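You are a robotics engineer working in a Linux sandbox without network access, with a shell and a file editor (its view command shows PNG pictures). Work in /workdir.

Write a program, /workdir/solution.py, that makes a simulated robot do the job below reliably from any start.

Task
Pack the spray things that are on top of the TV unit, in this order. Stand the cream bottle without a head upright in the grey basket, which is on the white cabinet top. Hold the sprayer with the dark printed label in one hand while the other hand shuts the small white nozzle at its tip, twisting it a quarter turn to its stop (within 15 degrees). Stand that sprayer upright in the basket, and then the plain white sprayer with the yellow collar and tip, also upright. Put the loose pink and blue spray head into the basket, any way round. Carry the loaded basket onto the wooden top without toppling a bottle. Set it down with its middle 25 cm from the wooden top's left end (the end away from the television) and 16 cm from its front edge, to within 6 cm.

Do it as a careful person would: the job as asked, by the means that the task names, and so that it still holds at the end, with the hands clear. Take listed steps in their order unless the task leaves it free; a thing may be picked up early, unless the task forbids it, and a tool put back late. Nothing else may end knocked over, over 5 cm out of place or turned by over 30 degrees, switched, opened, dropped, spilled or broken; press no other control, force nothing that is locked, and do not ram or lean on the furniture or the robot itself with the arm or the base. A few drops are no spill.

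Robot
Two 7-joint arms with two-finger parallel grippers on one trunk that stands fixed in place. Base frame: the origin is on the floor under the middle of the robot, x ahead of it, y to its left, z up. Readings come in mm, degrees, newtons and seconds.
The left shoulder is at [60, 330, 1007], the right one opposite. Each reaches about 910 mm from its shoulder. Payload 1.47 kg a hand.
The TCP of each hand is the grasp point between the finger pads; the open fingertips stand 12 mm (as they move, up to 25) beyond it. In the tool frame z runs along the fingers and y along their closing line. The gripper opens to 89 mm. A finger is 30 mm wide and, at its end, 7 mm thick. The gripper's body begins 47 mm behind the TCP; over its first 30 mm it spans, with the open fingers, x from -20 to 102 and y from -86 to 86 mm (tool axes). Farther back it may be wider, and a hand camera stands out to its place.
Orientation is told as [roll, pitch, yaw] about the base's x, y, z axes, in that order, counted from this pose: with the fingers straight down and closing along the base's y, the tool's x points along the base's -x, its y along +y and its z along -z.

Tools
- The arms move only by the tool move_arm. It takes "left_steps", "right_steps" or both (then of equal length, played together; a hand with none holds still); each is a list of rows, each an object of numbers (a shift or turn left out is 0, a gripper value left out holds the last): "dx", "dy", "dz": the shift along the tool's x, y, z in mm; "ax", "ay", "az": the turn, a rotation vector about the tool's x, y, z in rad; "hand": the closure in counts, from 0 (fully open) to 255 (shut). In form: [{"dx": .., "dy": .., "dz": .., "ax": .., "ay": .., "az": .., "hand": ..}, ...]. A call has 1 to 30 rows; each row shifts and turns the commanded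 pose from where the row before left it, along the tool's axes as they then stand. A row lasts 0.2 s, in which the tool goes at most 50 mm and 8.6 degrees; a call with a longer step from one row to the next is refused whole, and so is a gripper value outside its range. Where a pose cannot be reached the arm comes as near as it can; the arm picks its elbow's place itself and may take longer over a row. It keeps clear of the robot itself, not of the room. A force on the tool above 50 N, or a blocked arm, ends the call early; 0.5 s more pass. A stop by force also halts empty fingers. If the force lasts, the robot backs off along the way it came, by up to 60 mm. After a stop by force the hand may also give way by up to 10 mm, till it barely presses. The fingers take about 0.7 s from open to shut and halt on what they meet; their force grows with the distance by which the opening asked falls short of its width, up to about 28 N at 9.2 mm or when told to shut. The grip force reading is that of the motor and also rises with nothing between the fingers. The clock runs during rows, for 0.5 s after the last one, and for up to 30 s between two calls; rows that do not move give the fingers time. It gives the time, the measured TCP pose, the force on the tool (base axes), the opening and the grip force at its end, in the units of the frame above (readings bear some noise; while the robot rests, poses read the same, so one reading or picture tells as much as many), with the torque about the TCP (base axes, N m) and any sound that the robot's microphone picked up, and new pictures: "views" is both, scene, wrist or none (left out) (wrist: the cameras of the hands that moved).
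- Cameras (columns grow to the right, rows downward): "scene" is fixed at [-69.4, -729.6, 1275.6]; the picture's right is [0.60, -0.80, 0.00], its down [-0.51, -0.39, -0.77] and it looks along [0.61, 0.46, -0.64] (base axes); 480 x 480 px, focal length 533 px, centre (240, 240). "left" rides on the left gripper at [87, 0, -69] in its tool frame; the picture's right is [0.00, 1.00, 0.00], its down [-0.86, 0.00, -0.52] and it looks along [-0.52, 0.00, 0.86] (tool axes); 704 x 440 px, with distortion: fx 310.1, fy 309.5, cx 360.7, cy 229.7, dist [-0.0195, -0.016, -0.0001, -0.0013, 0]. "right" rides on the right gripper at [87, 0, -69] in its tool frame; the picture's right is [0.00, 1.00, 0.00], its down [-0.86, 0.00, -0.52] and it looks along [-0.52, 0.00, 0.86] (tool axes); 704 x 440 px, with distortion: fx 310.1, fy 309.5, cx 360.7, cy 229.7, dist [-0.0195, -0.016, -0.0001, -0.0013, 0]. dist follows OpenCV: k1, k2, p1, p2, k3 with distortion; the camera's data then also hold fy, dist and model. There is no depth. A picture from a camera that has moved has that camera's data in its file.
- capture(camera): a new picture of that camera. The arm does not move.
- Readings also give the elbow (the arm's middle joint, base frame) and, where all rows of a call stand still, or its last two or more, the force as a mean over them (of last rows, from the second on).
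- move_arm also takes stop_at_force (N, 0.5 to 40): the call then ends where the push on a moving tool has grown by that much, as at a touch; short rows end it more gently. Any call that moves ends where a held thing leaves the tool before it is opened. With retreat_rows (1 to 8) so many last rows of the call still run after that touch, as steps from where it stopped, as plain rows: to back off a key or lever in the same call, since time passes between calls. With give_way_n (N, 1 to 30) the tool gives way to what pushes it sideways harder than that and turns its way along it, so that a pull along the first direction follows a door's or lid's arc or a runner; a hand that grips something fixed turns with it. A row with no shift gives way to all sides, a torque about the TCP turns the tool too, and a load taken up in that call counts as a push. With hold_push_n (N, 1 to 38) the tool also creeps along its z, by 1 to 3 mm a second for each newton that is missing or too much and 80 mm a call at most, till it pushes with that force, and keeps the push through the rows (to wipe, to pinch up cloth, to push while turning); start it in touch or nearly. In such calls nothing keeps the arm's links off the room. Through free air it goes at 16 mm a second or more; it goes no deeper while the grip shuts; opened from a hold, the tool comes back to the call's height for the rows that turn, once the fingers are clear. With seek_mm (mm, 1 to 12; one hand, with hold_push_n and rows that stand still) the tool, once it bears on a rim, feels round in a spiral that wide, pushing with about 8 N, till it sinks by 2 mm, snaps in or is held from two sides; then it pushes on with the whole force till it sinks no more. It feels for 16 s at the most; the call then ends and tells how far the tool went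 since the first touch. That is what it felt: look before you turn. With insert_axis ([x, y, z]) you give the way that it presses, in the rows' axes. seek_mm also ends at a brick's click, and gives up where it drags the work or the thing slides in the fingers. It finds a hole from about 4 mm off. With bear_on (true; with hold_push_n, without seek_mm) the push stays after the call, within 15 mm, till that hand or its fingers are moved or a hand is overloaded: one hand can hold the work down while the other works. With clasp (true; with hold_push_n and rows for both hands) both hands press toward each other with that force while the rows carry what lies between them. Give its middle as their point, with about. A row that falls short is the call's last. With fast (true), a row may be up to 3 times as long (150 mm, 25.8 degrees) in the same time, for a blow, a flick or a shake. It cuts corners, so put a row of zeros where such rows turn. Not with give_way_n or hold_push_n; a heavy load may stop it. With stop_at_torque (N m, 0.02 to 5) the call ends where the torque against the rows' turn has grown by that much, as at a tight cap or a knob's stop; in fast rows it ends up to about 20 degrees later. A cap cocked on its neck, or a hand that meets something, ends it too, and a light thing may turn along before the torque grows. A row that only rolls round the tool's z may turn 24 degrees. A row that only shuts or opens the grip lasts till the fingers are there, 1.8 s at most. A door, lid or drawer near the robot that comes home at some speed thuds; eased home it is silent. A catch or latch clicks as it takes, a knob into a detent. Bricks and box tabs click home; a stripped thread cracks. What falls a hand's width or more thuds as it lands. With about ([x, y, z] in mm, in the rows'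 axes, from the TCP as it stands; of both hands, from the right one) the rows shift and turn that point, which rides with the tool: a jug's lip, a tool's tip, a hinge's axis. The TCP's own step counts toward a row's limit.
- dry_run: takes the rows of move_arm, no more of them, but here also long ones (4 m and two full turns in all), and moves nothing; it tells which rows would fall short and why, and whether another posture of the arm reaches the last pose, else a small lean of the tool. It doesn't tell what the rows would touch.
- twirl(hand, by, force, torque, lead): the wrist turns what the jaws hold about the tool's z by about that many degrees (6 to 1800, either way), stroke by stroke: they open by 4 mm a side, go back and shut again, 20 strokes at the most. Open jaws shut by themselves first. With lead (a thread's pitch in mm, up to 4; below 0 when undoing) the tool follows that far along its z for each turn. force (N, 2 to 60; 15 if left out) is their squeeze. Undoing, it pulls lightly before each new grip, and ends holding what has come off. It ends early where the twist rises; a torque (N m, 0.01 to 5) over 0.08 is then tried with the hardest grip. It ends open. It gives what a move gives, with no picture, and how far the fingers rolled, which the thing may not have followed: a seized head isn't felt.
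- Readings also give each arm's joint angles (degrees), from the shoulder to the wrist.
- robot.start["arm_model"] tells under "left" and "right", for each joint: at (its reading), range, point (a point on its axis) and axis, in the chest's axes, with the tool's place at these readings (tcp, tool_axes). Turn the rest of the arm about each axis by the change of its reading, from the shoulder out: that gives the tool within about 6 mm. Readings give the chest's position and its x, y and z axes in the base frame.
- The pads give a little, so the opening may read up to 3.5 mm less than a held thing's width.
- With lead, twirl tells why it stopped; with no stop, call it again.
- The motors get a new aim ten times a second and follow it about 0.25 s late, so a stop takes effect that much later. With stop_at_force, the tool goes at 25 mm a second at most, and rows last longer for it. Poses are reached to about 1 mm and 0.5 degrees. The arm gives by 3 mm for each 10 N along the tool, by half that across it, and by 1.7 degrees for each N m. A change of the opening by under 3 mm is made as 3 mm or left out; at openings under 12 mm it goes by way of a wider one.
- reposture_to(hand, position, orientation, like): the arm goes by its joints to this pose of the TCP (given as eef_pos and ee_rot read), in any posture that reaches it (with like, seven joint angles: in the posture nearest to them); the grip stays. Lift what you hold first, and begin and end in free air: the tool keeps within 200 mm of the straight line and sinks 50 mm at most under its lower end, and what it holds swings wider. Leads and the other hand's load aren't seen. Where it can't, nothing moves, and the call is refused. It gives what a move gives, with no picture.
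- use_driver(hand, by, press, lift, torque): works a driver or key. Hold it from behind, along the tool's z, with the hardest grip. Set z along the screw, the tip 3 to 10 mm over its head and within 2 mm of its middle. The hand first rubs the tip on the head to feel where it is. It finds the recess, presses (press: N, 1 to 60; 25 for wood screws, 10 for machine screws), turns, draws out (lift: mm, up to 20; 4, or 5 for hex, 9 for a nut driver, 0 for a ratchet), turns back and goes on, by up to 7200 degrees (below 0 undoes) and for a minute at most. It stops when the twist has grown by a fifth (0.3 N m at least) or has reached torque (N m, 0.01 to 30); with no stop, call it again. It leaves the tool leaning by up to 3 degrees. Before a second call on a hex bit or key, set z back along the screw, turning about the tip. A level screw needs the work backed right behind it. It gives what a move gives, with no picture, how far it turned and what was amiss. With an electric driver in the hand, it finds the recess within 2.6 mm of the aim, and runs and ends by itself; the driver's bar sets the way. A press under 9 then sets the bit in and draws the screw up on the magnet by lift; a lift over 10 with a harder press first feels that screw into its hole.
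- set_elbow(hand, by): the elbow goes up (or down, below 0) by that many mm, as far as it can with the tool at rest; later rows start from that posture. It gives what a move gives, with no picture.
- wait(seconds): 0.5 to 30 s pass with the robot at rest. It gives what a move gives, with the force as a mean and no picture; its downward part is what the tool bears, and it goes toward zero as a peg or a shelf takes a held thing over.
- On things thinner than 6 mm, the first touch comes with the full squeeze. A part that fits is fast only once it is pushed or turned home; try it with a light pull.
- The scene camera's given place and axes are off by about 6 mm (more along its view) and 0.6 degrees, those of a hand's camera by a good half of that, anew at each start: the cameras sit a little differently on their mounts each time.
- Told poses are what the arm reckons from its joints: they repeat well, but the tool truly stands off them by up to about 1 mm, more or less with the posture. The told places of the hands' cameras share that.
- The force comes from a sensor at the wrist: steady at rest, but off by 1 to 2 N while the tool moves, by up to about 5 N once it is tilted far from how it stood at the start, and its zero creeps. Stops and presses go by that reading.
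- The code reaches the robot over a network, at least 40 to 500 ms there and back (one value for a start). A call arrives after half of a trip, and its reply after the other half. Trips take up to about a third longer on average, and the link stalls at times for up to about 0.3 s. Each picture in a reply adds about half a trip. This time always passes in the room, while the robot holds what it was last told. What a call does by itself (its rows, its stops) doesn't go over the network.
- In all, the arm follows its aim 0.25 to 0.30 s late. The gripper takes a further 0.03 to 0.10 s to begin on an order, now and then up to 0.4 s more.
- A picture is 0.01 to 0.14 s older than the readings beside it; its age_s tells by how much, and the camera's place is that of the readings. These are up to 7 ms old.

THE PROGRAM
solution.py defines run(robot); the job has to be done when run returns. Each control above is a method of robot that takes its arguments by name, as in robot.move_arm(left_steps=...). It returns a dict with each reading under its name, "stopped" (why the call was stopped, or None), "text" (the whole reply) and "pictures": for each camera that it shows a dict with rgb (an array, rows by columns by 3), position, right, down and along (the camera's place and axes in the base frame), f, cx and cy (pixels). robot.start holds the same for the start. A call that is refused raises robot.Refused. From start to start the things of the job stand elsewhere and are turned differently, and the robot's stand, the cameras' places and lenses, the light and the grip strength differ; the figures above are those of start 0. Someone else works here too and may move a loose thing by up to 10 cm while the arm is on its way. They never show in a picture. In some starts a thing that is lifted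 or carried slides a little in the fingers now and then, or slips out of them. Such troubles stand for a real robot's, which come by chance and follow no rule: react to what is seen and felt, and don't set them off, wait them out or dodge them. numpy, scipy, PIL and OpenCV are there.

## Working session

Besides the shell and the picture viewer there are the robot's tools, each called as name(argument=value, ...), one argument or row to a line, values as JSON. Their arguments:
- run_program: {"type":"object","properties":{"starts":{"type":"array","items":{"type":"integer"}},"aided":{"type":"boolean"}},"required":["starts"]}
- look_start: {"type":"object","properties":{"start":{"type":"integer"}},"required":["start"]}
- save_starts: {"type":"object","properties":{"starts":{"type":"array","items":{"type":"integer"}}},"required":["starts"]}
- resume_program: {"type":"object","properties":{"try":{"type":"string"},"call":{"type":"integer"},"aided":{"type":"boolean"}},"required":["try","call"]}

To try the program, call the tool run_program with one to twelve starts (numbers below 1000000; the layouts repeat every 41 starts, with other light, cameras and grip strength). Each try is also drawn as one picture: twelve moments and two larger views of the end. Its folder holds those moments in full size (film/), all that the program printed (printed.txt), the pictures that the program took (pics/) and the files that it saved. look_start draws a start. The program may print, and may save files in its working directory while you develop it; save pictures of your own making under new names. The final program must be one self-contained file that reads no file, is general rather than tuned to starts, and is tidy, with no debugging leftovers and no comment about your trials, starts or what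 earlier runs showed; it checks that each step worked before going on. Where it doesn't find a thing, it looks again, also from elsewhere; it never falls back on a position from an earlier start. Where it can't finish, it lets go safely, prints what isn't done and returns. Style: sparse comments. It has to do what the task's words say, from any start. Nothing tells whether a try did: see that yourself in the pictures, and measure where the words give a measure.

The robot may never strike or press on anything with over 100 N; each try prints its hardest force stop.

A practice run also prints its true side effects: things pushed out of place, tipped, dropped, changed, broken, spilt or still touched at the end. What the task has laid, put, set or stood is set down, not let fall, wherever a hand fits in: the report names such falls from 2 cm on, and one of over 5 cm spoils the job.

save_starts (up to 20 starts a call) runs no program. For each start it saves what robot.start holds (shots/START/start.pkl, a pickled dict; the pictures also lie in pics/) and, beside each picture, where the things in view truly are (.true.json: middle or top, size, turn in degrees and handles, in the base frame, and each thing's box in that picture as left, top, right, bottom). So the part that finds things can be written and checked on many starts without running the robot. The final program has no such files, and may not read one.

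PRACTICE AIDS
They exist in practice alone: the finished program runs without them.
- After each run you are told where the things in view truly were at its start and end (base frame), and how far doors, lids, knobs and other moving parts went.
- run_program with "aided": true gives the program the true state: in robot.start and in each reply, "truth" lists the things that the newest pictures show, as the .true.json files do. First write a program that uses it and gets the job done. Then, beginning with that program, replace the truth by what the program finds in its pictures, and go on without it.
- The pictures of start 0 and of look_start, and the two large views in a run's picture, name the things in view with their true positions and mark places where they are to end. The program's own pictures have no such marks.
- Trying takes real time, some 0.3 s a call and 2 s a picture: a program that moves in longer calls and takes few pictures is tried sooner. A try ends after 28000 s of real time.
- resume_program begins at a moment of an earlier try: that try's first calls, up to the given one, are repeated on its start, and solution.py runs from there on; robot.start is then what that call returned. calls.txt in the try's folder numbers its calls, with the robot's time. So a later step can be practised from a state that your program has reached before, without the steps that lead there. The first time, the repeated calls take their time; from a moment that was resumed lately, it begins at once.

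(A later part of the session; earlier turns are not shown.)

```bash
cd /workdir; ls; ls dev tmp | head -150; wc -l dev/*.py solution.py; cat dev/build.sh
```

```text
dev
pics
runs
shots
solution.py
start0
tmp
dev:
aid.py
all.sh
build.sh
data.py
ds.py
e1.py
e2.py
e3.py
e4.py
e5.py
fake.py
kin.py
lint.py
mont.py
off.py
p1_base.py
p2_kin.py
p3_shapes.py
p4_view.py
p5_find.py
p6_scene.py
p7_arm.py
p8_plan.py
p9_things.py
q1_lookout.py
q2_job.py
qs.py
rec.py
show.sh
spy.py
spy2.py
spy3.py
vis.py
x2.py
x3.py
xlib.py

tmp:
a1.py
a2.py
a3.py
a4.py
a5.py
a6.py
a7.py
a8.py
a9.py
b1.py
b2.py
b3.py
b4.py
c1.py
c2.py
c3.py
c4.py
c5.py
c6.py
d1.py
d2.py
d3.py
d4.py
d5.py
d6.py
dev_v1
dev_v2
e1.py
e2.py
ed.py
f0.txt
f1.txt
fa.txt
fb.txt
final_v1.py
g1.py
g2.py
h1.py
h2.py
heads.pkl
imp
k1.py
k2.py
k3.py
k4.py
m.png
m1.png
m2.png
m_left_0.png
m_left_1.png
m_right_0.png
m_right_1.png
m_scene_0.png
m_scene_1.png
mem.py
o1
o1.py
o2
o2.py
o3.py
p1.py
r1.py
r2.py
s1.py
s2.py
shifts.pkl
t1.py
t2.py
tab.py
    48 dev/aid.py
    37 dev/data.py
    25 dev/ds.py
    16 dev/e1.py
    25 dev/e2.py
    16 dev/e3.py
    51 dev/e4.py
    70 dev/e5.py
    82 dev/fake.py
    32 dev/kin.py
    20 dev/lint.py
    14 dev/mont.py
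    20 dev/off.py
   157 dev/p1_base.py
    90 dev/p2_kin.py
   152 dev/p3_shapes.py
   148 dev/p4_view.py
    53 dev/p5_find.py
   131 dev/p6_scene.py
   266 dev/p7_arm.py
   317 dev/p8_plan.py
   245 dev/p9_things.py
   184 dev/q1_lookout.py
   275 dev/q2_job.py
     7 dev/qs.py
    18 dev/rec.py
    76 dev/spy.py
    19 dev/spy2.py
    26 dev/spy3.py
    30 dev/vis.py
    62 dev/x2.py
    25 dev/x3.py
    51 dev/xlib.py
  2139 solution.py
  4927 total
#!/bin/bash
# build.sh aid|spy|final
cd /workdir
case $1 in
 aid) cat dev/p[0-9]_*.py dev/aid.py dev/q2_job.py dev/spy.py > solution.py;;
 spy) cat dev/p[0-9]_*.py dev/q1_*.py dev/q2_job.py dev/spy.py dev/spy2.py > solution.py;;
 drop) cat dev/p[0-9]_*.py dev/q1_*.py dev/q2_job.py dev/spy.py dev/spy2.py dev/spy3.py > solution.py;;
 final) cat dev/p[0-9]_*.py dev/q1_*.py dev/q2_job.py > solution.py;;
esac
python3 dev/lint.py solution.py $2
```

```bash
cd /workdir; cat dev/q2_job.py
```

```text
# ---------------------------------------------------------------- the job

GOAL = np.array([160.0, -250.0])
PACKING = (*BOTTLES, SPRAY_HEAD)
TRIES = 10


class Job:
    def __init__(self, robot):
        self.scene, readings = Scene(), dict(robot.start)
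        self.arms = left, right = [Arm(robot, readings, self.scene, side) for side in ("left", "right")]
        left.other, right.other = right, left
        self.lookout = Lookout(self.scene, self.arms)
        self.grips, self.grip_used, self.lifted = all_grips(), None, []
        self.nozzle_turned, self.nozzle_shut = 0, False

    def holder(self, name):
        return next((arm for arm in self.arms if arm.load and arm.load.name == name), None)

    def repeat(self, attempt, *arguments):
        """Repeats an attempt till it finds its work done."""
        self.lookout.doubts.clear()
        tries = 0
        while tries < TRIES:
            try:
                if attempt(*arguments):
                    return
                tries += 1
            except Mishap as mishap:
                print(f"Setback: {mishap}.")
                tries += mishap.tries
        raise Mishap("too many tries")

    def pack(self, name):
        self.lookout.find_all()
        if not self.holder(name):
            self.lookout.find(name)
            if self.scene.packed(name) and not self.needs_twist(name):
                return True
            self.pick(name, self.plan_pick(name))
        if self.needs_twist(name) and self.grip_used is self.grips[name][0]:
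            self.shut_nozzle(self.holder(name))
        self.set_down(self.holder(name))
        return False

    def needs_twist(self, name):
        return name == LABELLED and not self.nozzle_shut

    def basket_places(self, name):
        if name == SPRAY_HEAD:
            return head_places(self.scene)
        return bottle_places(self.scene, name, self.arms[1].kinematics.shoulder)

    def plan_pick(self, name):
        """A grip that serves to pack the thing, or else one to put it where it can be gripped better."""
        families = self.grips[name]
        ways = fitting = ways_to_take(self.arms, name, families)
        if self.needs_twist(name):
            fitting = [way for way in ways if way.arm.side == "right" and way.grips is families[0]]
        plan = plan_transfer(fitting, name, *self.basket_places(name))
        if plan.cost > 7:
            aside = plan_transfer(ways, name, *free_places(self.scene, name))
            aside.cost += 3 + 5 * self.lifted.count(name)
            plan = best_plan([plan, aside])
        if ways[0].cost.min() > 5 and name not in self.scene.contents():
            goals, cost = roomier_places(self.arms, name, families)
            shove = plan_carry(self.arms, self.grips[BASKET][0], goals) if cost + 2.5 < ways[0].cost.min() else Plan()
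            if shove.cost < np.inf:
                self.move_basket(shove)
                self.scene.unsure.add(name)
                raise Mishap(f"the basket was in the way of {name}")
        if plan.cost == np.inf:
            self.lookout.seek(name)
            raise Mishap(f"no hand can reach {name}")
        return plan

    def close_on(self, name, plan):
        """Goes to the planned grip, looking at the thing on the way, and shuts the hand on it."""
        arm, grips, planned = plan.arm, plan.grips, self.scene.poses[name]
        arm.other.park()
        arm.grip(grips.opening)
        arm.travel(grips.stops(self.scene, name, planned, plan.index)[0], plan.posture)
        for stage in ("hover", "near"):
            self.lookout.confirm(name, arm.look())
            hover, near, _, tool = grips.stops(self.scene, name, self.scene.poses[name], plan.index)[:4]
            distance, angle = near.gap(grips.stops(self.scene, name, planned, plan.index)[1])
            if distance > 30 or angle > 20 or self.scene.gap(placed(tool, grips.spheres), (name,)) < 0:
                raise Mishap(f"{name} is not where it was")
            if stage == "near" or norm(hover.p - near.p) < 30:
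                break
            arm.glide(near)
        arm.glide(near, tool.toward(near, 0.5))
        touched = arm.glide(tool, step=6, stop_at_force=7)
        if not touched or arm.is_at(tool):
            arm.grip(0)
            if max(0.45 * grips.width, grips.width - 9) < arm.opening < grips.width + 7:
                self.grip_used = grips
                return arm.take(name, grips.ways[plan.index])
        self.scene.unsure.add(name)
        self.withdraw(arm, grips.opening, near, hover)
        self.lookout.seek(name)
        raise Mishap(f"the hand did not close well on {name}")

    def withdraw(self, arm, opening, near, hover):
        arm.grip(opening)
        arm.glide(near, hover, step=25)

    def pick(self, name, plan):
        self.close_on(name, plan)
        self.lifted.append(name)
        arm = plan.arm
        arm.glide(*plan.grips.as_held(arm.load).stops(self.scene, name, arm.held, sway=plan.sway)[4::2], step=25)

    def plan_set_down(self, arm):
        name = arm.load.name
        plan = Plan() if self.needs_twist(name) else plan_placing(arm, self.grip_used, *self.basket_places(name))
        if plan.cost == np.inf:
            plan = plan_placing(arm, self.grip_used, *free_places(self.scene, name))
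        if plan.cost == np.inf:
            raise Mishap(f"there is no place for {name}")
        return plan

    def set_down(self, arm):
        name, plan = arm.load.name, self.plan_set_down(arm)
        above, basket = plan.grips.stops(self.scene, name, plan.goal)[-1], self.scene.poses[BASKET]
        arm.other.park()
        arm.travel(above, plan.posture)
        view = arm.look()
        self.lookout.check_hold(arm, [view])
        goal = plan.goal
        if self.scene.over_basket(goal.p):
            self.lookout.confirm(BASKET, view)
            goal = self.scene.poses[BASKET] @ basket.inverse @ goal
        hover, near, _, tool, *_, now_above = self.grip_used.as_held(arm.load).stops(self.scene, name, goal)
        distance, angle = now_above.gap(above)
        if distance > 40 or angle > 12:
            raise Mishap(f"the place for {name} has changed")
        arm.glide(now_above, tool.shifted(30 * UP), step=25)
        touched = arm.glide(tool.shifted(-26 * UP), step=3, stop_at_force=3)
        early = arm.pose.p[2] - tool.p[2]
        if name != SPRAY_HEAD and not (touched and early < 27):
            arm.glide(now_above, step=25)
            raise Mishap(f"{name} did not come to stand where expected")
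        arm.unload()
        self.withdraw(arm, self.grip_used.opening, near.shifted(early * UP), hover.shifted(early * UP))

    def shut_nozzle(self, holder):
        helper = holder.other
        station, posture, roll, helper_posture = plan_twist(holder)
        holder.travel(station @ holder.load.hold.inverse, posture)
        helper.grip(32)
        helper.travel(holder.held @ nozzle_tool(roll, 60), helper_posture)
        for _ in range(3):
            sprayer = self.lookout.check_nozzle(holder)
            helper.glide(sprayer @ nozzle_tool(roll, 60), sprayer @ nozzle_tool(roll, 20))
            try:
                if self.pinch_nozzle(helper, sprayer @ nozzle_tool(roll)):
                    self.twist(helper)
            finally:
                helper.grip(32)
                helper.glide(helper.pose.backed(60), step=20)
            holder.check_grip()
            if self.nozzle_shut:
                return helper.park()
            helper.glide(sprayer @ nozzle_tool(roll, 60))
        raise Mishap("the nozzle did not come to its stop")

    def pinch_nozzle(self, helper, tool):
        """Shuts the fingers on the nozzle; a wider grip is on the head behind it, a narrower one on its very tip."""
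        for _ in range(3):
            if helper.glide(tool, step=5, stop_at_force=6):
                return False
            helper.grip(0)
            if 13 < helper.opening < 16:
                return True
            tool = tool.backed(2.5 if helper.opening > 14.5 else -3)
            helper.grip(32)
        return False

    def twist(self, helper):
        """Turns the nozzle clockwise in small steps till the torque between the hands rises at its stop."""
        start = helper.pose

        def torque():
            helper.call("wait", seconds=0.5)
            return (helper.other.read("moment") - helper.read("moment")) @ start.R[:, 2] / 2

        rest, felt, steps = torque(), [], np.linspace(0, TWIST_STROKE, 12)
        for angle in steps[1:]:
            helper.glide(start @ Pose(np.zeros(3), yawed(angle)))
            felt.append(torque() - rest)
            if helper.opening < 11 or helper.other.opening < 11:
                return
            self.nozzle_turned += steps[1]
            if felt[-1] > (np.median(felt[:-1]) + 0.05 if len(felt) > 3 else 0.14):
                self.nozzle_shut = self.nozzle_turned > 80
                return

    def move_basket(self, plan):
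        if plan.cost == np.inf:
            self.scene.unsure.add(BASKET)
            raise Mishap("no hand can carry the basket")
        arm, goal = plan.arm, plan.goal
        self.close_on(BASKET, plan)
        try:
            path = basket_path(self.scene, arm.held, goal)
            arm.glide(path[0] @ arm.load.hold.inverse, step=8)
            arm.glide(*(path[1:] @ arm.load.hold.inverse), step=18)
        finally:
            self.lower(arm, plan.grips)

    def lower(self, arm, grips):
        """Sets what a hand holds straight down and takes the hand away."""
        if arm.load:
            bottom = arm.held.apply(SHAPES[arm.load.name].corners)[:, 2].min()
            arm.glide(arm.pose.shifted((CABINET_TOP - 15 - bottom) * UP), step=3, stop_at_force=5)
            arm.unload()
        near = arm.pose.backed(STANDOFF)
        self.withdraw(arm, grips.opening, near, near.shifted(max(ABOVE_THINGS + 25 - near.p[2], 0) * UP))

    def delivered(self):
        return BASKET in self.scene.poses and norm(self.scene.room.local(self.scene.poses[BASKET].p)[:2] - GOAL) < 30

    def deliver(self):
        scene = self.scene
        self.lookout.find_all()
        if self.delivered():
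            return True
        grips, = self.grips[BASKET]
        plan = plan_carry(self.arms, grips, scene.room @ level(grid(GOAL[:1], GOAL[1:], [90, -90]), WOOD_TOP))
        if plan.cost > 8 and scene.room.local(scene.poses[BASKET].p)[1] > 215:
            # Neither hand spans the whole way with ease, so the basket first comes nearer along the cabinet.
            halfway = plan_carry(self.arms, grips, scene.room @ level(grid([80], [190], [90, -90]), CABINET_TOP))
            halfway.cost += 4
            plan = best_plan([plan, halfway])
        self.move_basket(plan)
        return False

    def tidy_up(self):
        for arm in self.arms:
            try:
                if arm.load:
                    self.set_down(arm)
            except Mishap:
                self.lower(arm, self.grip_used)
            arm.park()

    def undone(self):
        known = set(self.scene.poses) - self.scene.unsure
        left = [f"packing {name}" for name in PACKING if name not in known or not self.scene.packed(name)]
        return left + ["shutting the nozzle"] * (not self.nozzle_shut) + ["carrying the basket"] * (not self.delivered())

    def work(self):
        """Does the steps in their order, and again where the last look finds one undone."""
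        self.repeat(self.lookout.survey)
        for _ in range(3):
            for name in PACKING:
                self.repeat(self.pack, name)
            self.repeat(self.deliver)
            self.repeat(self.lookout.review)
            if not self.undone():
                return


def run(robot):
    job = Job(robot)
    for stage in (job.work, job.tidy_up):
        try:
            stage()
        except Mishap as mishap:
            print(f"Stopping: {mishap}.")
    left = job.undone()
    print("Not done: " + ", ".join(left) + "." if left else "All done.")
```

```bash
cd /workdir; cat dev/q1_lookout.py dev/p9_things.py
```

```text
# ---------------------------------------------------------------- looking

SURVEY = [(170, 170), (140, -130), (140, -400)]
CORNERS = [(260, 60), (260, 260), (60, 400), (30, 60), (260, -250), (30, -300)]


class Lookout:
    """Keeps the scene in line with what the hands' cameras see."""

    def __init__(self, scene, arms):
        self.scene, self.arms = scene, arms
        self.first_views = [arm.view(arm.readings["pictures"][arm.side]) for arm in arms]
        self.doubts = {}

    def look_at(self, target, distance, earlier=(), skip=(), slant=0):
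        """A view of a point by the free hand best placed for it, keeping above things that may be anywhere."""
        self.scene.furniture["unseen"] = UNSEEN
        try:
            cost, tool, posture, arm = min(((*arm.viewpoint(target, distance, earlier, skip, slant), arm)
                                            for arm in self.arms if not arm.load), key=lambda option: option[0])
            if cost == np.inf:
                raise Mishap("no hand can get a view")
            if norm(arm.other.pose.p - tool.p) < 330:
                arm.other.park()
            arm.rise()
            arm.travel(tool, posture)
        finally:
            del self.scene.furniture["unseen"]
        return arm.look()

    def survey(self):
        scene, views = self.scene, list(self.first_views)
        scene.room, quality = find_room(views)
        for spot in SURVEY + CORNERS:
            if spot in SURVEY or quality < 1:
                views.append(self.look_at(scene.room.at([*spot, WOOD_TOP]), 500))
                scene.room, quality = find_room(views)
        if quality < 1:
            raise Mishap("the furniture is not to be seen")
        for name in (BASKET, *BOTTLES, SPRAY_HEAD):
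            if name in scene.unsure and not self.detect(name, views) and name != SPRAY_HEAD:
                self.find(name)
        return True

    def detect(self, name, views):
        """Searches the views for a thing, looks closer at what may be it, and tells whether it was found."""
        if name == BASKET:
            pose, quality = find_basket(self.scene, views, self.scene.spots(14), np.arange(0, 180, 7.5))
            if quality > LEAST_MATCH[name]:
                self.scene.put(name, pose, views[-2:])
        elif name == SPRAY_HEAD:
            self.study_head(views)
        else:
            for body in bottle_bodies(self.scene, name, views, len(self.missing_bottles()) + 2):
                self.study_bottle(body)
                if not self.missing_bottles():
                    break
        return name not in self.scene.unsure

    def missing_bottles(self):
        return [name for name in BOTTLES if name in self.scene.unsure and name not in self.scene.poses]

    def study_bottle(self, body):
        """Looks at what may be a bottle from several sides till it is clear which one it is."""
        scene, missing, close = self.scene, self.missing_bottles(), []
        while len(close) < 4:
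            close.append(self.look_at(body.at(110 * UP), 350, close, slant=35))
            if len(close) > 1:
                body, quality = find_body(scene, missing[0], close[-2:], body.at(BODY))
                if quality < 0.25:
                    return
                name, pose = identify(scene, missing[0], close[-2:], body)
                if name in missing:
                    pose, quality = fit_resting(scene, name, pose, close[-2:], 4, sigmas=(1.5, 0))
                    if quality > LEAST_MATCH[name] + 0.04 * (4 - len(close)):
                        return scene.put(name, pose, close[-2:])
                elif name:
                    return

    def study_head(self, views):
        """Looks at the pinkest spot from several sides till the loose head's pose is clear."""
        scene, close = self.scene, []
        spot = pink_spot(scene, views, scene.spots(6))
        while spot is not None and len(close) < 4:
            close.append(self.look_at(spot, 330, close))
            spot = pink_spot(scene, close, scene.spots(6))
            if spot is not None and len(close) > 1:
                pose, quality = find_head(scene, close, spot)
                if quality > (0.48 if len(close) < 4 else 0.35):
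                    return scene.put(SPRAY_HEAD, pose, close)

    def find(self, name):
        """Makes sure of a thing: from where a hand is, then from above its last place, then by a search."""
        if name in self.scene.unsure and name in self.scene.poses:
            last = centre(name, self.scene.poses[name])
            if not self.follow(name, min(self.arms, key=lambda arm: norm(arm.pose.p - last)).look()):
                self.follow(name, self.look_at(last, 430, skip=(name,)))
        if name in self.scene.unsure:
            self.seek(name)

    def seek(self, name):
        """Finds a thing anew, round its last place and then all over the tops."""
        scene, views = self.scene, []
        targets = [scene.room.at([*spot, WOOD_TOP]) for spot in SURVEY + CORNERS]
        if name in scene.poses:
            last = centre(name, scene.poses[name])
            targets = [last, last] + sorted(targets, key=lambda target: norm(target - last))
        scene.forget(name)
        for target in targets:
            views.append(self.look_at(target, 430, views[-1:], (name,)))
            if self.detect(name, views[-2:]):
                return
        if name in (LABELLED, PLAIN):
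            # One sprayer may have been taken for the other, so both are sought anew.
            for twin in {LABELLED, PLAIN}.difference(scene.contents()):
                scene.forget(twin)
        raise Missing(f"{name} is nowhere to be seen")

    def find_all(self):
        for name in SHAPES:
            if name != SPRAY_HEAD or name in self.scene.poses:
                self.find(name)

    def match(self, name, view):
        """A thing's pose and how well it matches in one view, near where it is believed to be; None out of sight."""
        scene, believed = self.scene, self.scene.poses[name]
        if outline_score(scene, name, believed, [view], 0)[1] < 240:
            return None
        best = fit_resting(scene, name, believed, [view])
        if name == BASKET and best[1] < 0.56:
            # A basket that was pushed along one of its sides still matches fairly well.
            spots = believed.p + grid(*[np.arange(-112, 113, 14)] * 2, [0])
            other = find_basket(scene, [view], spots, bearing(believed.R[:, 0]) + np.arange(-30, 31, 7.5))
            best = other if other[1] > best[1] + 0.08 else best
        return best

    def follow(self, name, view):
        """Refines a thing's pose with a new view. False if it has moved or is gone, None if it is out of sight."""
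        scene, earlier, match = self.scene, self.scene.sightings[name], self.match(name, view)
        if match is None:
            return None
        pose, quality = match
        if quality < LEAST_MATCH[name] or shift(name, scene.poses[name], pose) > SLACK:
            return False
        if earlier:
            joint, quality = fit_resting(scene, name, pose, [view, view, *earlier], 3, sigmas=(1.5, 0))
            if quality > LEAST_MATCH[name] and shift(name, joint, pose) < 8:
                pose = joint
        scene.put(name, pose, [*earlier[:2], view])
        return True

    def confirm(self, name, view):
        """Checks that a thing and those round it still are where they were; a doubt once cleared up is let rest."""
        poses, moved = self.scene.poses, [name] if self.follow(name, view) is False else []
        for other in sorted(poses.keys() - {name}):
            pose, quality = self.match(other, view) or (poses[other], 1)
            if quality < 0.24 or shift(other, poses[other], pose) > 1.5 * SLACK:
                moved.append(other)
        moved = [each for each in moved if each not in self.doubts or shift(each, self.doubts[each], poses[each]) > SLACK]
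        if moved:
            self.doubts.update({each: poses[each] for each in moved})
            self.scene.unsure.update(moved)
            raise Mishap(f"{' and '.join(moved)} may have moved")

    def check_hold(self, arm, views):
        """Finds how a thing sits in a hand; it then counts as hiding what lies behind it in these views."""
        pose, quality = fit_held(self.scene, arm.load, arm.pose, views)
        if quality > 0.28:
            arm.load.hold = arm.pose.inverse @ pose
        for view in views:
            view.blockers = np.r_[view.blockers, placed(arm.held, arm.load.spheres + [0, 0, 0, 10])]

    def check_nozzle(self, holder):
        views = [holder.look(), holder.other.look()]
        self.check_hold(holder, views)
        return holder.held.shifted(nozzle_hole(holder.held, *views) - holder.held.at(NOZZLE_HOLE))

    def review(self):
        view = self.look_at(self.scene.poses[BASKET].at(BODY), 430, skip=tuple(SHAPES))
        self.scene.unsure.update([name for name in SHAPES if not self.follow(name, view)])
        self.find_all()
        return True


# ---------------------------------------------------------------- fitting outlines

LEAST_MATCH = {CREAM: 0.33, LABELLED: 0.33, PLAIN: 0.33, SPRAY_HEAD: 0.4, BASKET: 0.4}
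LEAST_FALLEN_MATCH = 0.45


def outline_score(scene, name, pose, views, sigma, shape=None):
    """A score for poses near the given one: how well the outlines in sight fall on the pictures' edges."""
    traces, length, plain = [], 0, "red" if scene.over_basket(pose.p) else "pale"
    for view in views:
        points, ahead, owners = (shape or SHAPES[name]).outline(pose, view, 4 + sigma)
        shown = view.shows(pose.apply(points))
        shown[shown] = ~scene.hides(view.pose.p, pose.apply(points[shown]), (name,))
        hues = np.where(np.isin(owners, ("yellow", "pink", "blue", "rim")), owners, plain)
        weights = 300 / norm(pose.apply(points) - view.pose.p)
        length += shown.sum() * (4 + sigma)
        for hue in np.unique(hues[shown]):
            traces.append((view, hue, *(each[shown & (hues == hue)] for each in (points, ahead, weights))))
    total = 15 + sum(trace[-1].sum() for trace in traces)

    def score(poses):
        return sum((view.edges(poses.apply(points), poses.apply(ahead), sigma, hue) @ weights
                    for view, hue, points, ahead, weights in traces), np.zeros(poses.p.shape[:-1])) / total

    return score, length


def fit(scene, name, pose, views, pivot, spread, sigmas=(3, 1.2, 0), shape=None):
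    """The pose that best matches the views, within a spread of shifts (mm) and turns (degrees) of a pivot's frame."""
    start, spread, row = pivot.inverse @ pose, np.array(spread) + 1e-6, np.zeros(6)

    def moved(rows):
        return pivot @ Pose(rows[..., :3], Rotation.from_rotvec(rows[..., 3:], True).as_matrix()) @ start

    for stage, sigma in enumerate(sigmas):
        score, _ = outline_score(scene, name, moved(row), views, sigma, shape)
        row, _ = search(lambda rows: score(moved(rows)) * (1 + sigma / 2) - 0.004 * norm(rows / spread) ** 2,
                        row, spread / 2 ** stage, rounds=7, count=24 * np.sum(spread > 0.01))
    return moved(row), float(score(moved(row)))


def fit_resting(scene, name, pose, views, reach=8, **options):
    if name == BASKET:
        return fit(scene, name, pose, views, Pose(pose.p, np.eye(3)), [reach, reach, 0, 0, 0, reach / 3], **options)
    if name in BOTTLES and pose.tilt < 1:
        return fit(scene, name, pose, views, Pose(pose.p, np.eye(3)), [reach, reach, 0, 0, 0, reach], **options)
    pivot, rocking = Pose(pose.at(HEAD_WEIGHT), np.eye(3)), max(4, reach / 2)
    return fit(scene, name, pose, views, pivot, [reach, reach, reach / 3, rocking, rocking, reach], **options)


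def fit_held(scene, load, tool, views):
    """Where a thing is between the fingers, which let it slide and swing in their plane but hardly out of it."""
    name, believed, pads, sigmas = load.name, tool @ load.hold, tool.backed(-10), (6, 2.5, 0.8)
    spread = np.array([6, 2, 6, 8, 12, 8] if name == SPRAY_HEAD else [4, 1.2, 4, 1.5, 6, 3])
    swings = pads @ Pose(np.zeros(3), turn([0, 1, 0], spread[4] * np.array([0, -2, 2]))) @ pads.inverse
    fits = [fit(scene, name, pose, views, pads, spread, sigmas) for pose in swings @ believed]
    swung = fits[np.argmax([quality + 0.05 * (k == 0) for k, (_, quality) in enumerate(fits)])]
    if name == SPRAY_HEAD or len(views) > 1:
        return swung
    # One view from behind cannot tell a bottle's slight swing from its sliding down.
    play = 7 if load.width > 30 else 1.5
    slid = fit(scene, name, believed, views, Pose(pads.p, np.eye(3)), [1, 1, play, 0.3, 0.3, 1], sigmas)
    return swung if swung[1] > slid[1] + 0.08 and swung[0].gap(believed)[1] > 9 else slid


def nozzle_hole(sprayer, near_view, facing_view):
    """The dark hole in the nozzle's tip, from two views; where they do not agree, where it is expected."""
    expected, rays = sprayer.at(NOZZLE_HOLE), []
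    for view in (near_view, facing_view):
        scale = view.focal[0] / norm(expected - view.pose.p)
        offsets = grid(*[np.arange(-9 * scale, 9 * scale, 0.5)] * 2)
        pixels, ring = view.project(expected) + offsets, (0.8 * scale + 1.8) * yawed(np.arange(0, 360, 30))[:, :2, 0]
        darkness = view.read("light", pixels[:, None] + ring).min(1) - view.read("light", pixels)
        rays.append(view.rays(pixels[np.argmax(darkness - norm(offsets) / scale / 300)])[0])
    depths = np.linalg.lstsq(np.c_[rays[0], -rays[1]], facing_view.pose.p - near_view.pose.p, rcond=None)[0]
    first, second = near_view.pose.p + depths[0] * rays[0], facing_view.pose.p + depths[1] * rays[1]
    return second if norm(first - second) < 3 and norm(second - expected) < 12 else expected


def basket_score(views, poses, sigma):
    """How well the rim, the lattice wall and the plain floor of the basket match at these poses."""
    rim, ahead, _ = Basket.outline(None, None, 18)
    out = np.cross(ahead - rim, UP)
    lattice, normals = basket_loop(42, 4, step=25)
    floor = grid(np.linspace(-110, 110, 5), [-65, 0, 65], [BASKET_FLOOR])
    total, wall = 0, poses.apply(lattice)
    for view in views:
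        total += 2 * view.edges(poses.apply(rim), poses.apply(ahead), sigma).mean(1)
        outer, inner = (view.read("light", view.project(poses.apply(rim + by * out)), 1.5) for by in (9, -9))
        total += 0.5 * np.clip((outer - inner) / 0.25, -1, 1).mean(1)
        facing = ramp(np.sum(unit(wall - view.pose.p) * ((normals - FLARE * UP) @ poses.inverse.R), -1), 0.1, 0.4)
        total += 1.5 * (facing * view.read("texture", view.project(wall))).mean(1)
        total -= view.read("texture", view.project(poses.apply(floor))).mean(1) / 2
    return total


def find_basket(scene, views, spots, yaws):
    """The basket's pose near the best of the given spots and yaws."""
    def posed(rows):
        return level(rows, scene.surface(rows))

    spots = spots[scene.room.local(spots)[:, 0] < WALL - RIM[1] + 15]
    rows = np.c_[np.repeat(spots[:, :2], len(yaws), 0), np.tile(yaws, len(spots))]
    starts = peaks(rows, in_batches(lambda part: basket_score(views, posed(part), 5), rows), [25, 25, 12], 6)
    fits = [search(lambda part: basket_score(views, posed(part), 2), row, [8, 8, 4], count=70) for row in starts]
    row = max(fits, key=lambda each: each[1])[0]
    if BASKET in scene.poses:
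        before = bearing(scene.poses[BASKET].R[:, 0])
        row[2] = before + wrap(row[2] - before, 180)
    return fit_resting(scene, BASKET, posed(row), views, 3, sigmas=(1.2, 0))


def silhouettes(view):
    """A bottle's outline as seen from its +x side, for every 5 degrees between the line of sight and its axis."""
    table = []
    for axes in view.pose.R @ turn([0, 1, 0], np.arange(180, -1, -5)):
        outline = BOTTLE.outline(Pose(view.pose.at([0, 0, 450]) - axes @ BODY, axes), view, 3)[:2]
        table.append(np.array(outline)[:, np.linspace(0, len(outline[0]) - 1, 40).astype(int)])
    return np.stack(table, 1)


def likely_bodies(scene, name, views, spots, fallen, count):
    """Fits of a headless bottle, upright or fallen, where its outline follows the views' edges best."""
    table = silhouettes(views[0])

    def posed(rows):
        axes = yawed(rows[:, 2]) @ turn([0, 1, 0], rows[:, 3])
        return Pose(np.c_[rows[:, :2], scene.ground(rows[:, :3]) + BODY[2] + 6 * fallen] - axes @ BODY, axes)

    def score(rows):
        poses, total, weight = posed(rows), 0, 0.7
        for view in views:
            eye = poses.inverse.at(view.pose.p) - BODY
            facing = poses @ Pose(np.zeros(3), yawed(bearing(eye)))
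            points, ahead = map(facing.apply, table[:, np.rint(angle_between(eye, UP) / 5).astype(int)])
            total += view.edges(points, ahead, 4 if fallen else 2.5).mean(1)
            weight += view.read("visible", view.project(points)).mean(1)
        return total / weight

    attitudes = grid(np.arange(0, 360, 20), [55, 90]) if fallen else np.zeros((1, 2))
    rows = np.c_[np.repeat(spots[:, :2], len(attitudes), 0), np.tile(attitudes, (len(spots), 1))]
    starts = posed(peaks(rows, in_batches(score, rows), [55, 55, 30, FAR], count))
    fits = [fit_resting(scene, name, pose, views, 16 if fallen else 8, shape=BOTTLE) for pose in starts]
    if fallen:
        fits = [(pose, quality) for pose, quality in fits if quality > LEAST_FALLEN_MATCH and pose.tilt > 12]
    return sorted(fits, key=lambda each: -each[1])


def find_body(scene, name, views, spot):
    """A headless bottle near a spot: upright if that matches well, else leaning or lying."""
    spots = spot + grid(*[np.arange(-24, 25, 6)] * 2, [0])
    best, = likely_bodies(scene, name, views, spots, False, 1)
    if best[1] < LEAST_FALLEN_MATCH:
        return next((each for each in likely_bodies(scene, name, views, spots, True, 3) if each[1] > best[1] + 0.1), best)
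    return best


def bottle_bodies(scene, name, views, count):
    """Poses of what may be bottles other than the known ones, the likeliest first."""
    for fallen in (False, True):
        spots = scene.spots(14 if fallen else 8)
        for known in scene.poses.keys() & BOTTLES:
            spots = spots[norm((spots - scene.poses[known].at(BODY))[:, :2]) > 70]
        yield from (pose for pose, quality in likely_bodies(scene, name, views, spots, fallen, count) if quality > 0.2)


def identify(scene, name, views, body):
    """Which bottle two close views show, if they agree. Sprayers have a yellow collar, the plain one a yellow tip."""
    turns = body @ Pose(np.zeros(3), yawed(np.arange(0, 360, 7.5)))
    tops = np.array([outline_score(scene, name, pose, views, 1.5, SPRAYER_TOP)[0](pose) for pose in turns])
    tips = np.array([view.read("yellow", view.project(turns.at(NOZZLE)), 2) for view in views])
    k = np.argmax(tops + 0.15 * tips.min(0))
    collar = body.apply(rod(COLLAR, UP, [(-5, 14), (5, 14)]))
    signs = sum(view.read("yellow", view.project(collar), 2).max() > 0.4 for view in views) + (tops[k] > 0.2)
    if signs < 2:
        return None if signs else CREAM, body
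    if tips[:, k].min() > 0.35 or LABELLED in scene.contents():
        return PLAIN, turns[k]
    white = np.roll(tips, 2 - k, 1)[:, :5].max() < 0.3 and all(view.shows(turns.at(NOZZLE))[k] for view in views)
    return LABELLED if white else None, turns[k]


def pink_spot(scene, views, spots):
    """The spot that looks pinkest, if any looks pink."""
    spots = spots + (scene.ground(spots) + 30 - spots[:, 2])[:, None] * UP
    pinkness = np.zeros(len(spots))
    for view in views:
        pink = np.sqrt(view.read("pink", view.project(spots), 8))
        # A label's print may look pink too, so what lies behind a bottle does not count.
        pinkness[pink > 0.05] += pink[pink > 0.05] * ~scene.hides(view.pose.p, spots[pink > 0.05], (BASKET, *FURNITURE))
    return spots[np.argmax(pinkness)] if pinkness.max() > 0.15 else None


def head_score(scene, views, spot):
    """A score for poses of the loose head near a spot: its colours must cover what shows of them, and no more."""
    clues = []
    for view in views:
        distance = norm(spot - view.pose.p)
        pixels = grid(np.arange(4, view.size[1], 8), np.arange(4, view.size[0], 8))[:, ::-1]
        points = view.pose.p + distance * view.rays(pixels)
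        clear = view.shows(points) & (norm(points - spot) < 190)
        clear[clear] = ~scene.hides(view.pose.p, points[clear], (SPRAY_HEAD, *FURNITURE))
        clear = cv2.resize(clear.reshape(view.size[::-1] // 8).astype(np.float32), view.size)
        for hue, other in (("pink", "blue"), ("blue", "pink")):
            found = np.argwhere(view.map(hue, 0) > 0.8)[:, ::-1].astype(np.float32)
            found = found[norm(found - view.project(spot)) < 75 * view.focal[0] / distance]
            amount = min(1, len(found) * (distance / view.focal[0]) ** 2 / 300)
            clues.append((view, clear, hue, other, found[::len(found) // 24 + 1], amount, distance / view.focal[0]))
    tube, skin = lines(TUBE[1:], step=8), padded(HEAD.corners[::5], 0)

    def score(poses, sigma):
        total = 0
        for view, clear, hue, other, found, amount, scale in clues:
            pixels = view.project(poses.apply(HEAD.cores[hue])).astype(np.float32)
            own = np.maximum(view.read(hue, pixels, sigma), 0.6 * view.read(other, pixels, sigma))
            total += (own - (1 - own) * sample(clear, pixels) - 0.5 * own).mean(1) / 2
            if len(found):
                misses = np.sqrt(((pixels[:, None] - found[:, None]) ** 2).sum(-1).min(-1)) * scale
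                total -= amount * ramp(misses, 4, 25).mean(1)
        for view in views:
            total += np.maximum(view.edges(poses.apply(tube[0]), poses.apply(tube[1]), 1.5 + sigma), 0).mean(1)
        return total / len(views) - ramp(np.abs(scene.gap(placed(poses, skin), (SPRAY_HEAD,))), 4, 40)

    return score


def find_head(scene, views, spot):
    score, middle = head_score(scene, views, spot), np.array([5, 0, 66])

    def posed(rows, axes=np.eye(3)):
        axes = Rotation.from_rotvec(rows[..., 3:], True).as_matrix() @ axes
        return Pose(rows[..., :3] - axes @ middle, axes)

    rng = np.random.default_rng(0)
    rows = np.c_[spot + rng.normal(0, 10, (4000, 3)), Rotation.random(4000, rng).as_rotvec(True)]
    scores = in_batches(lambda part: score(posed(part), 4), rows, 500)
    fits = []
    for row in peaks(rows, scores, [FAR] * 3 + [35] * 3, 10):
        axes = posed(row).R
        row, value = search(lambda part: score(posed(part, axes), 2), [*row[:3], 0, 0, 0], [9] * 3 + [16] * 3, count=90)
        fits.append((value, posed(row, axes)))
    fits = [fit_resting(scene, SPRAY_HEAD, pose, views, 5) for _, pose in sorted(fits, key=lambda each: -each[0])[:4]]
    return max(fits, key=lambda each: each[1] + score(stack([each[0]]), 0)[0])
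```

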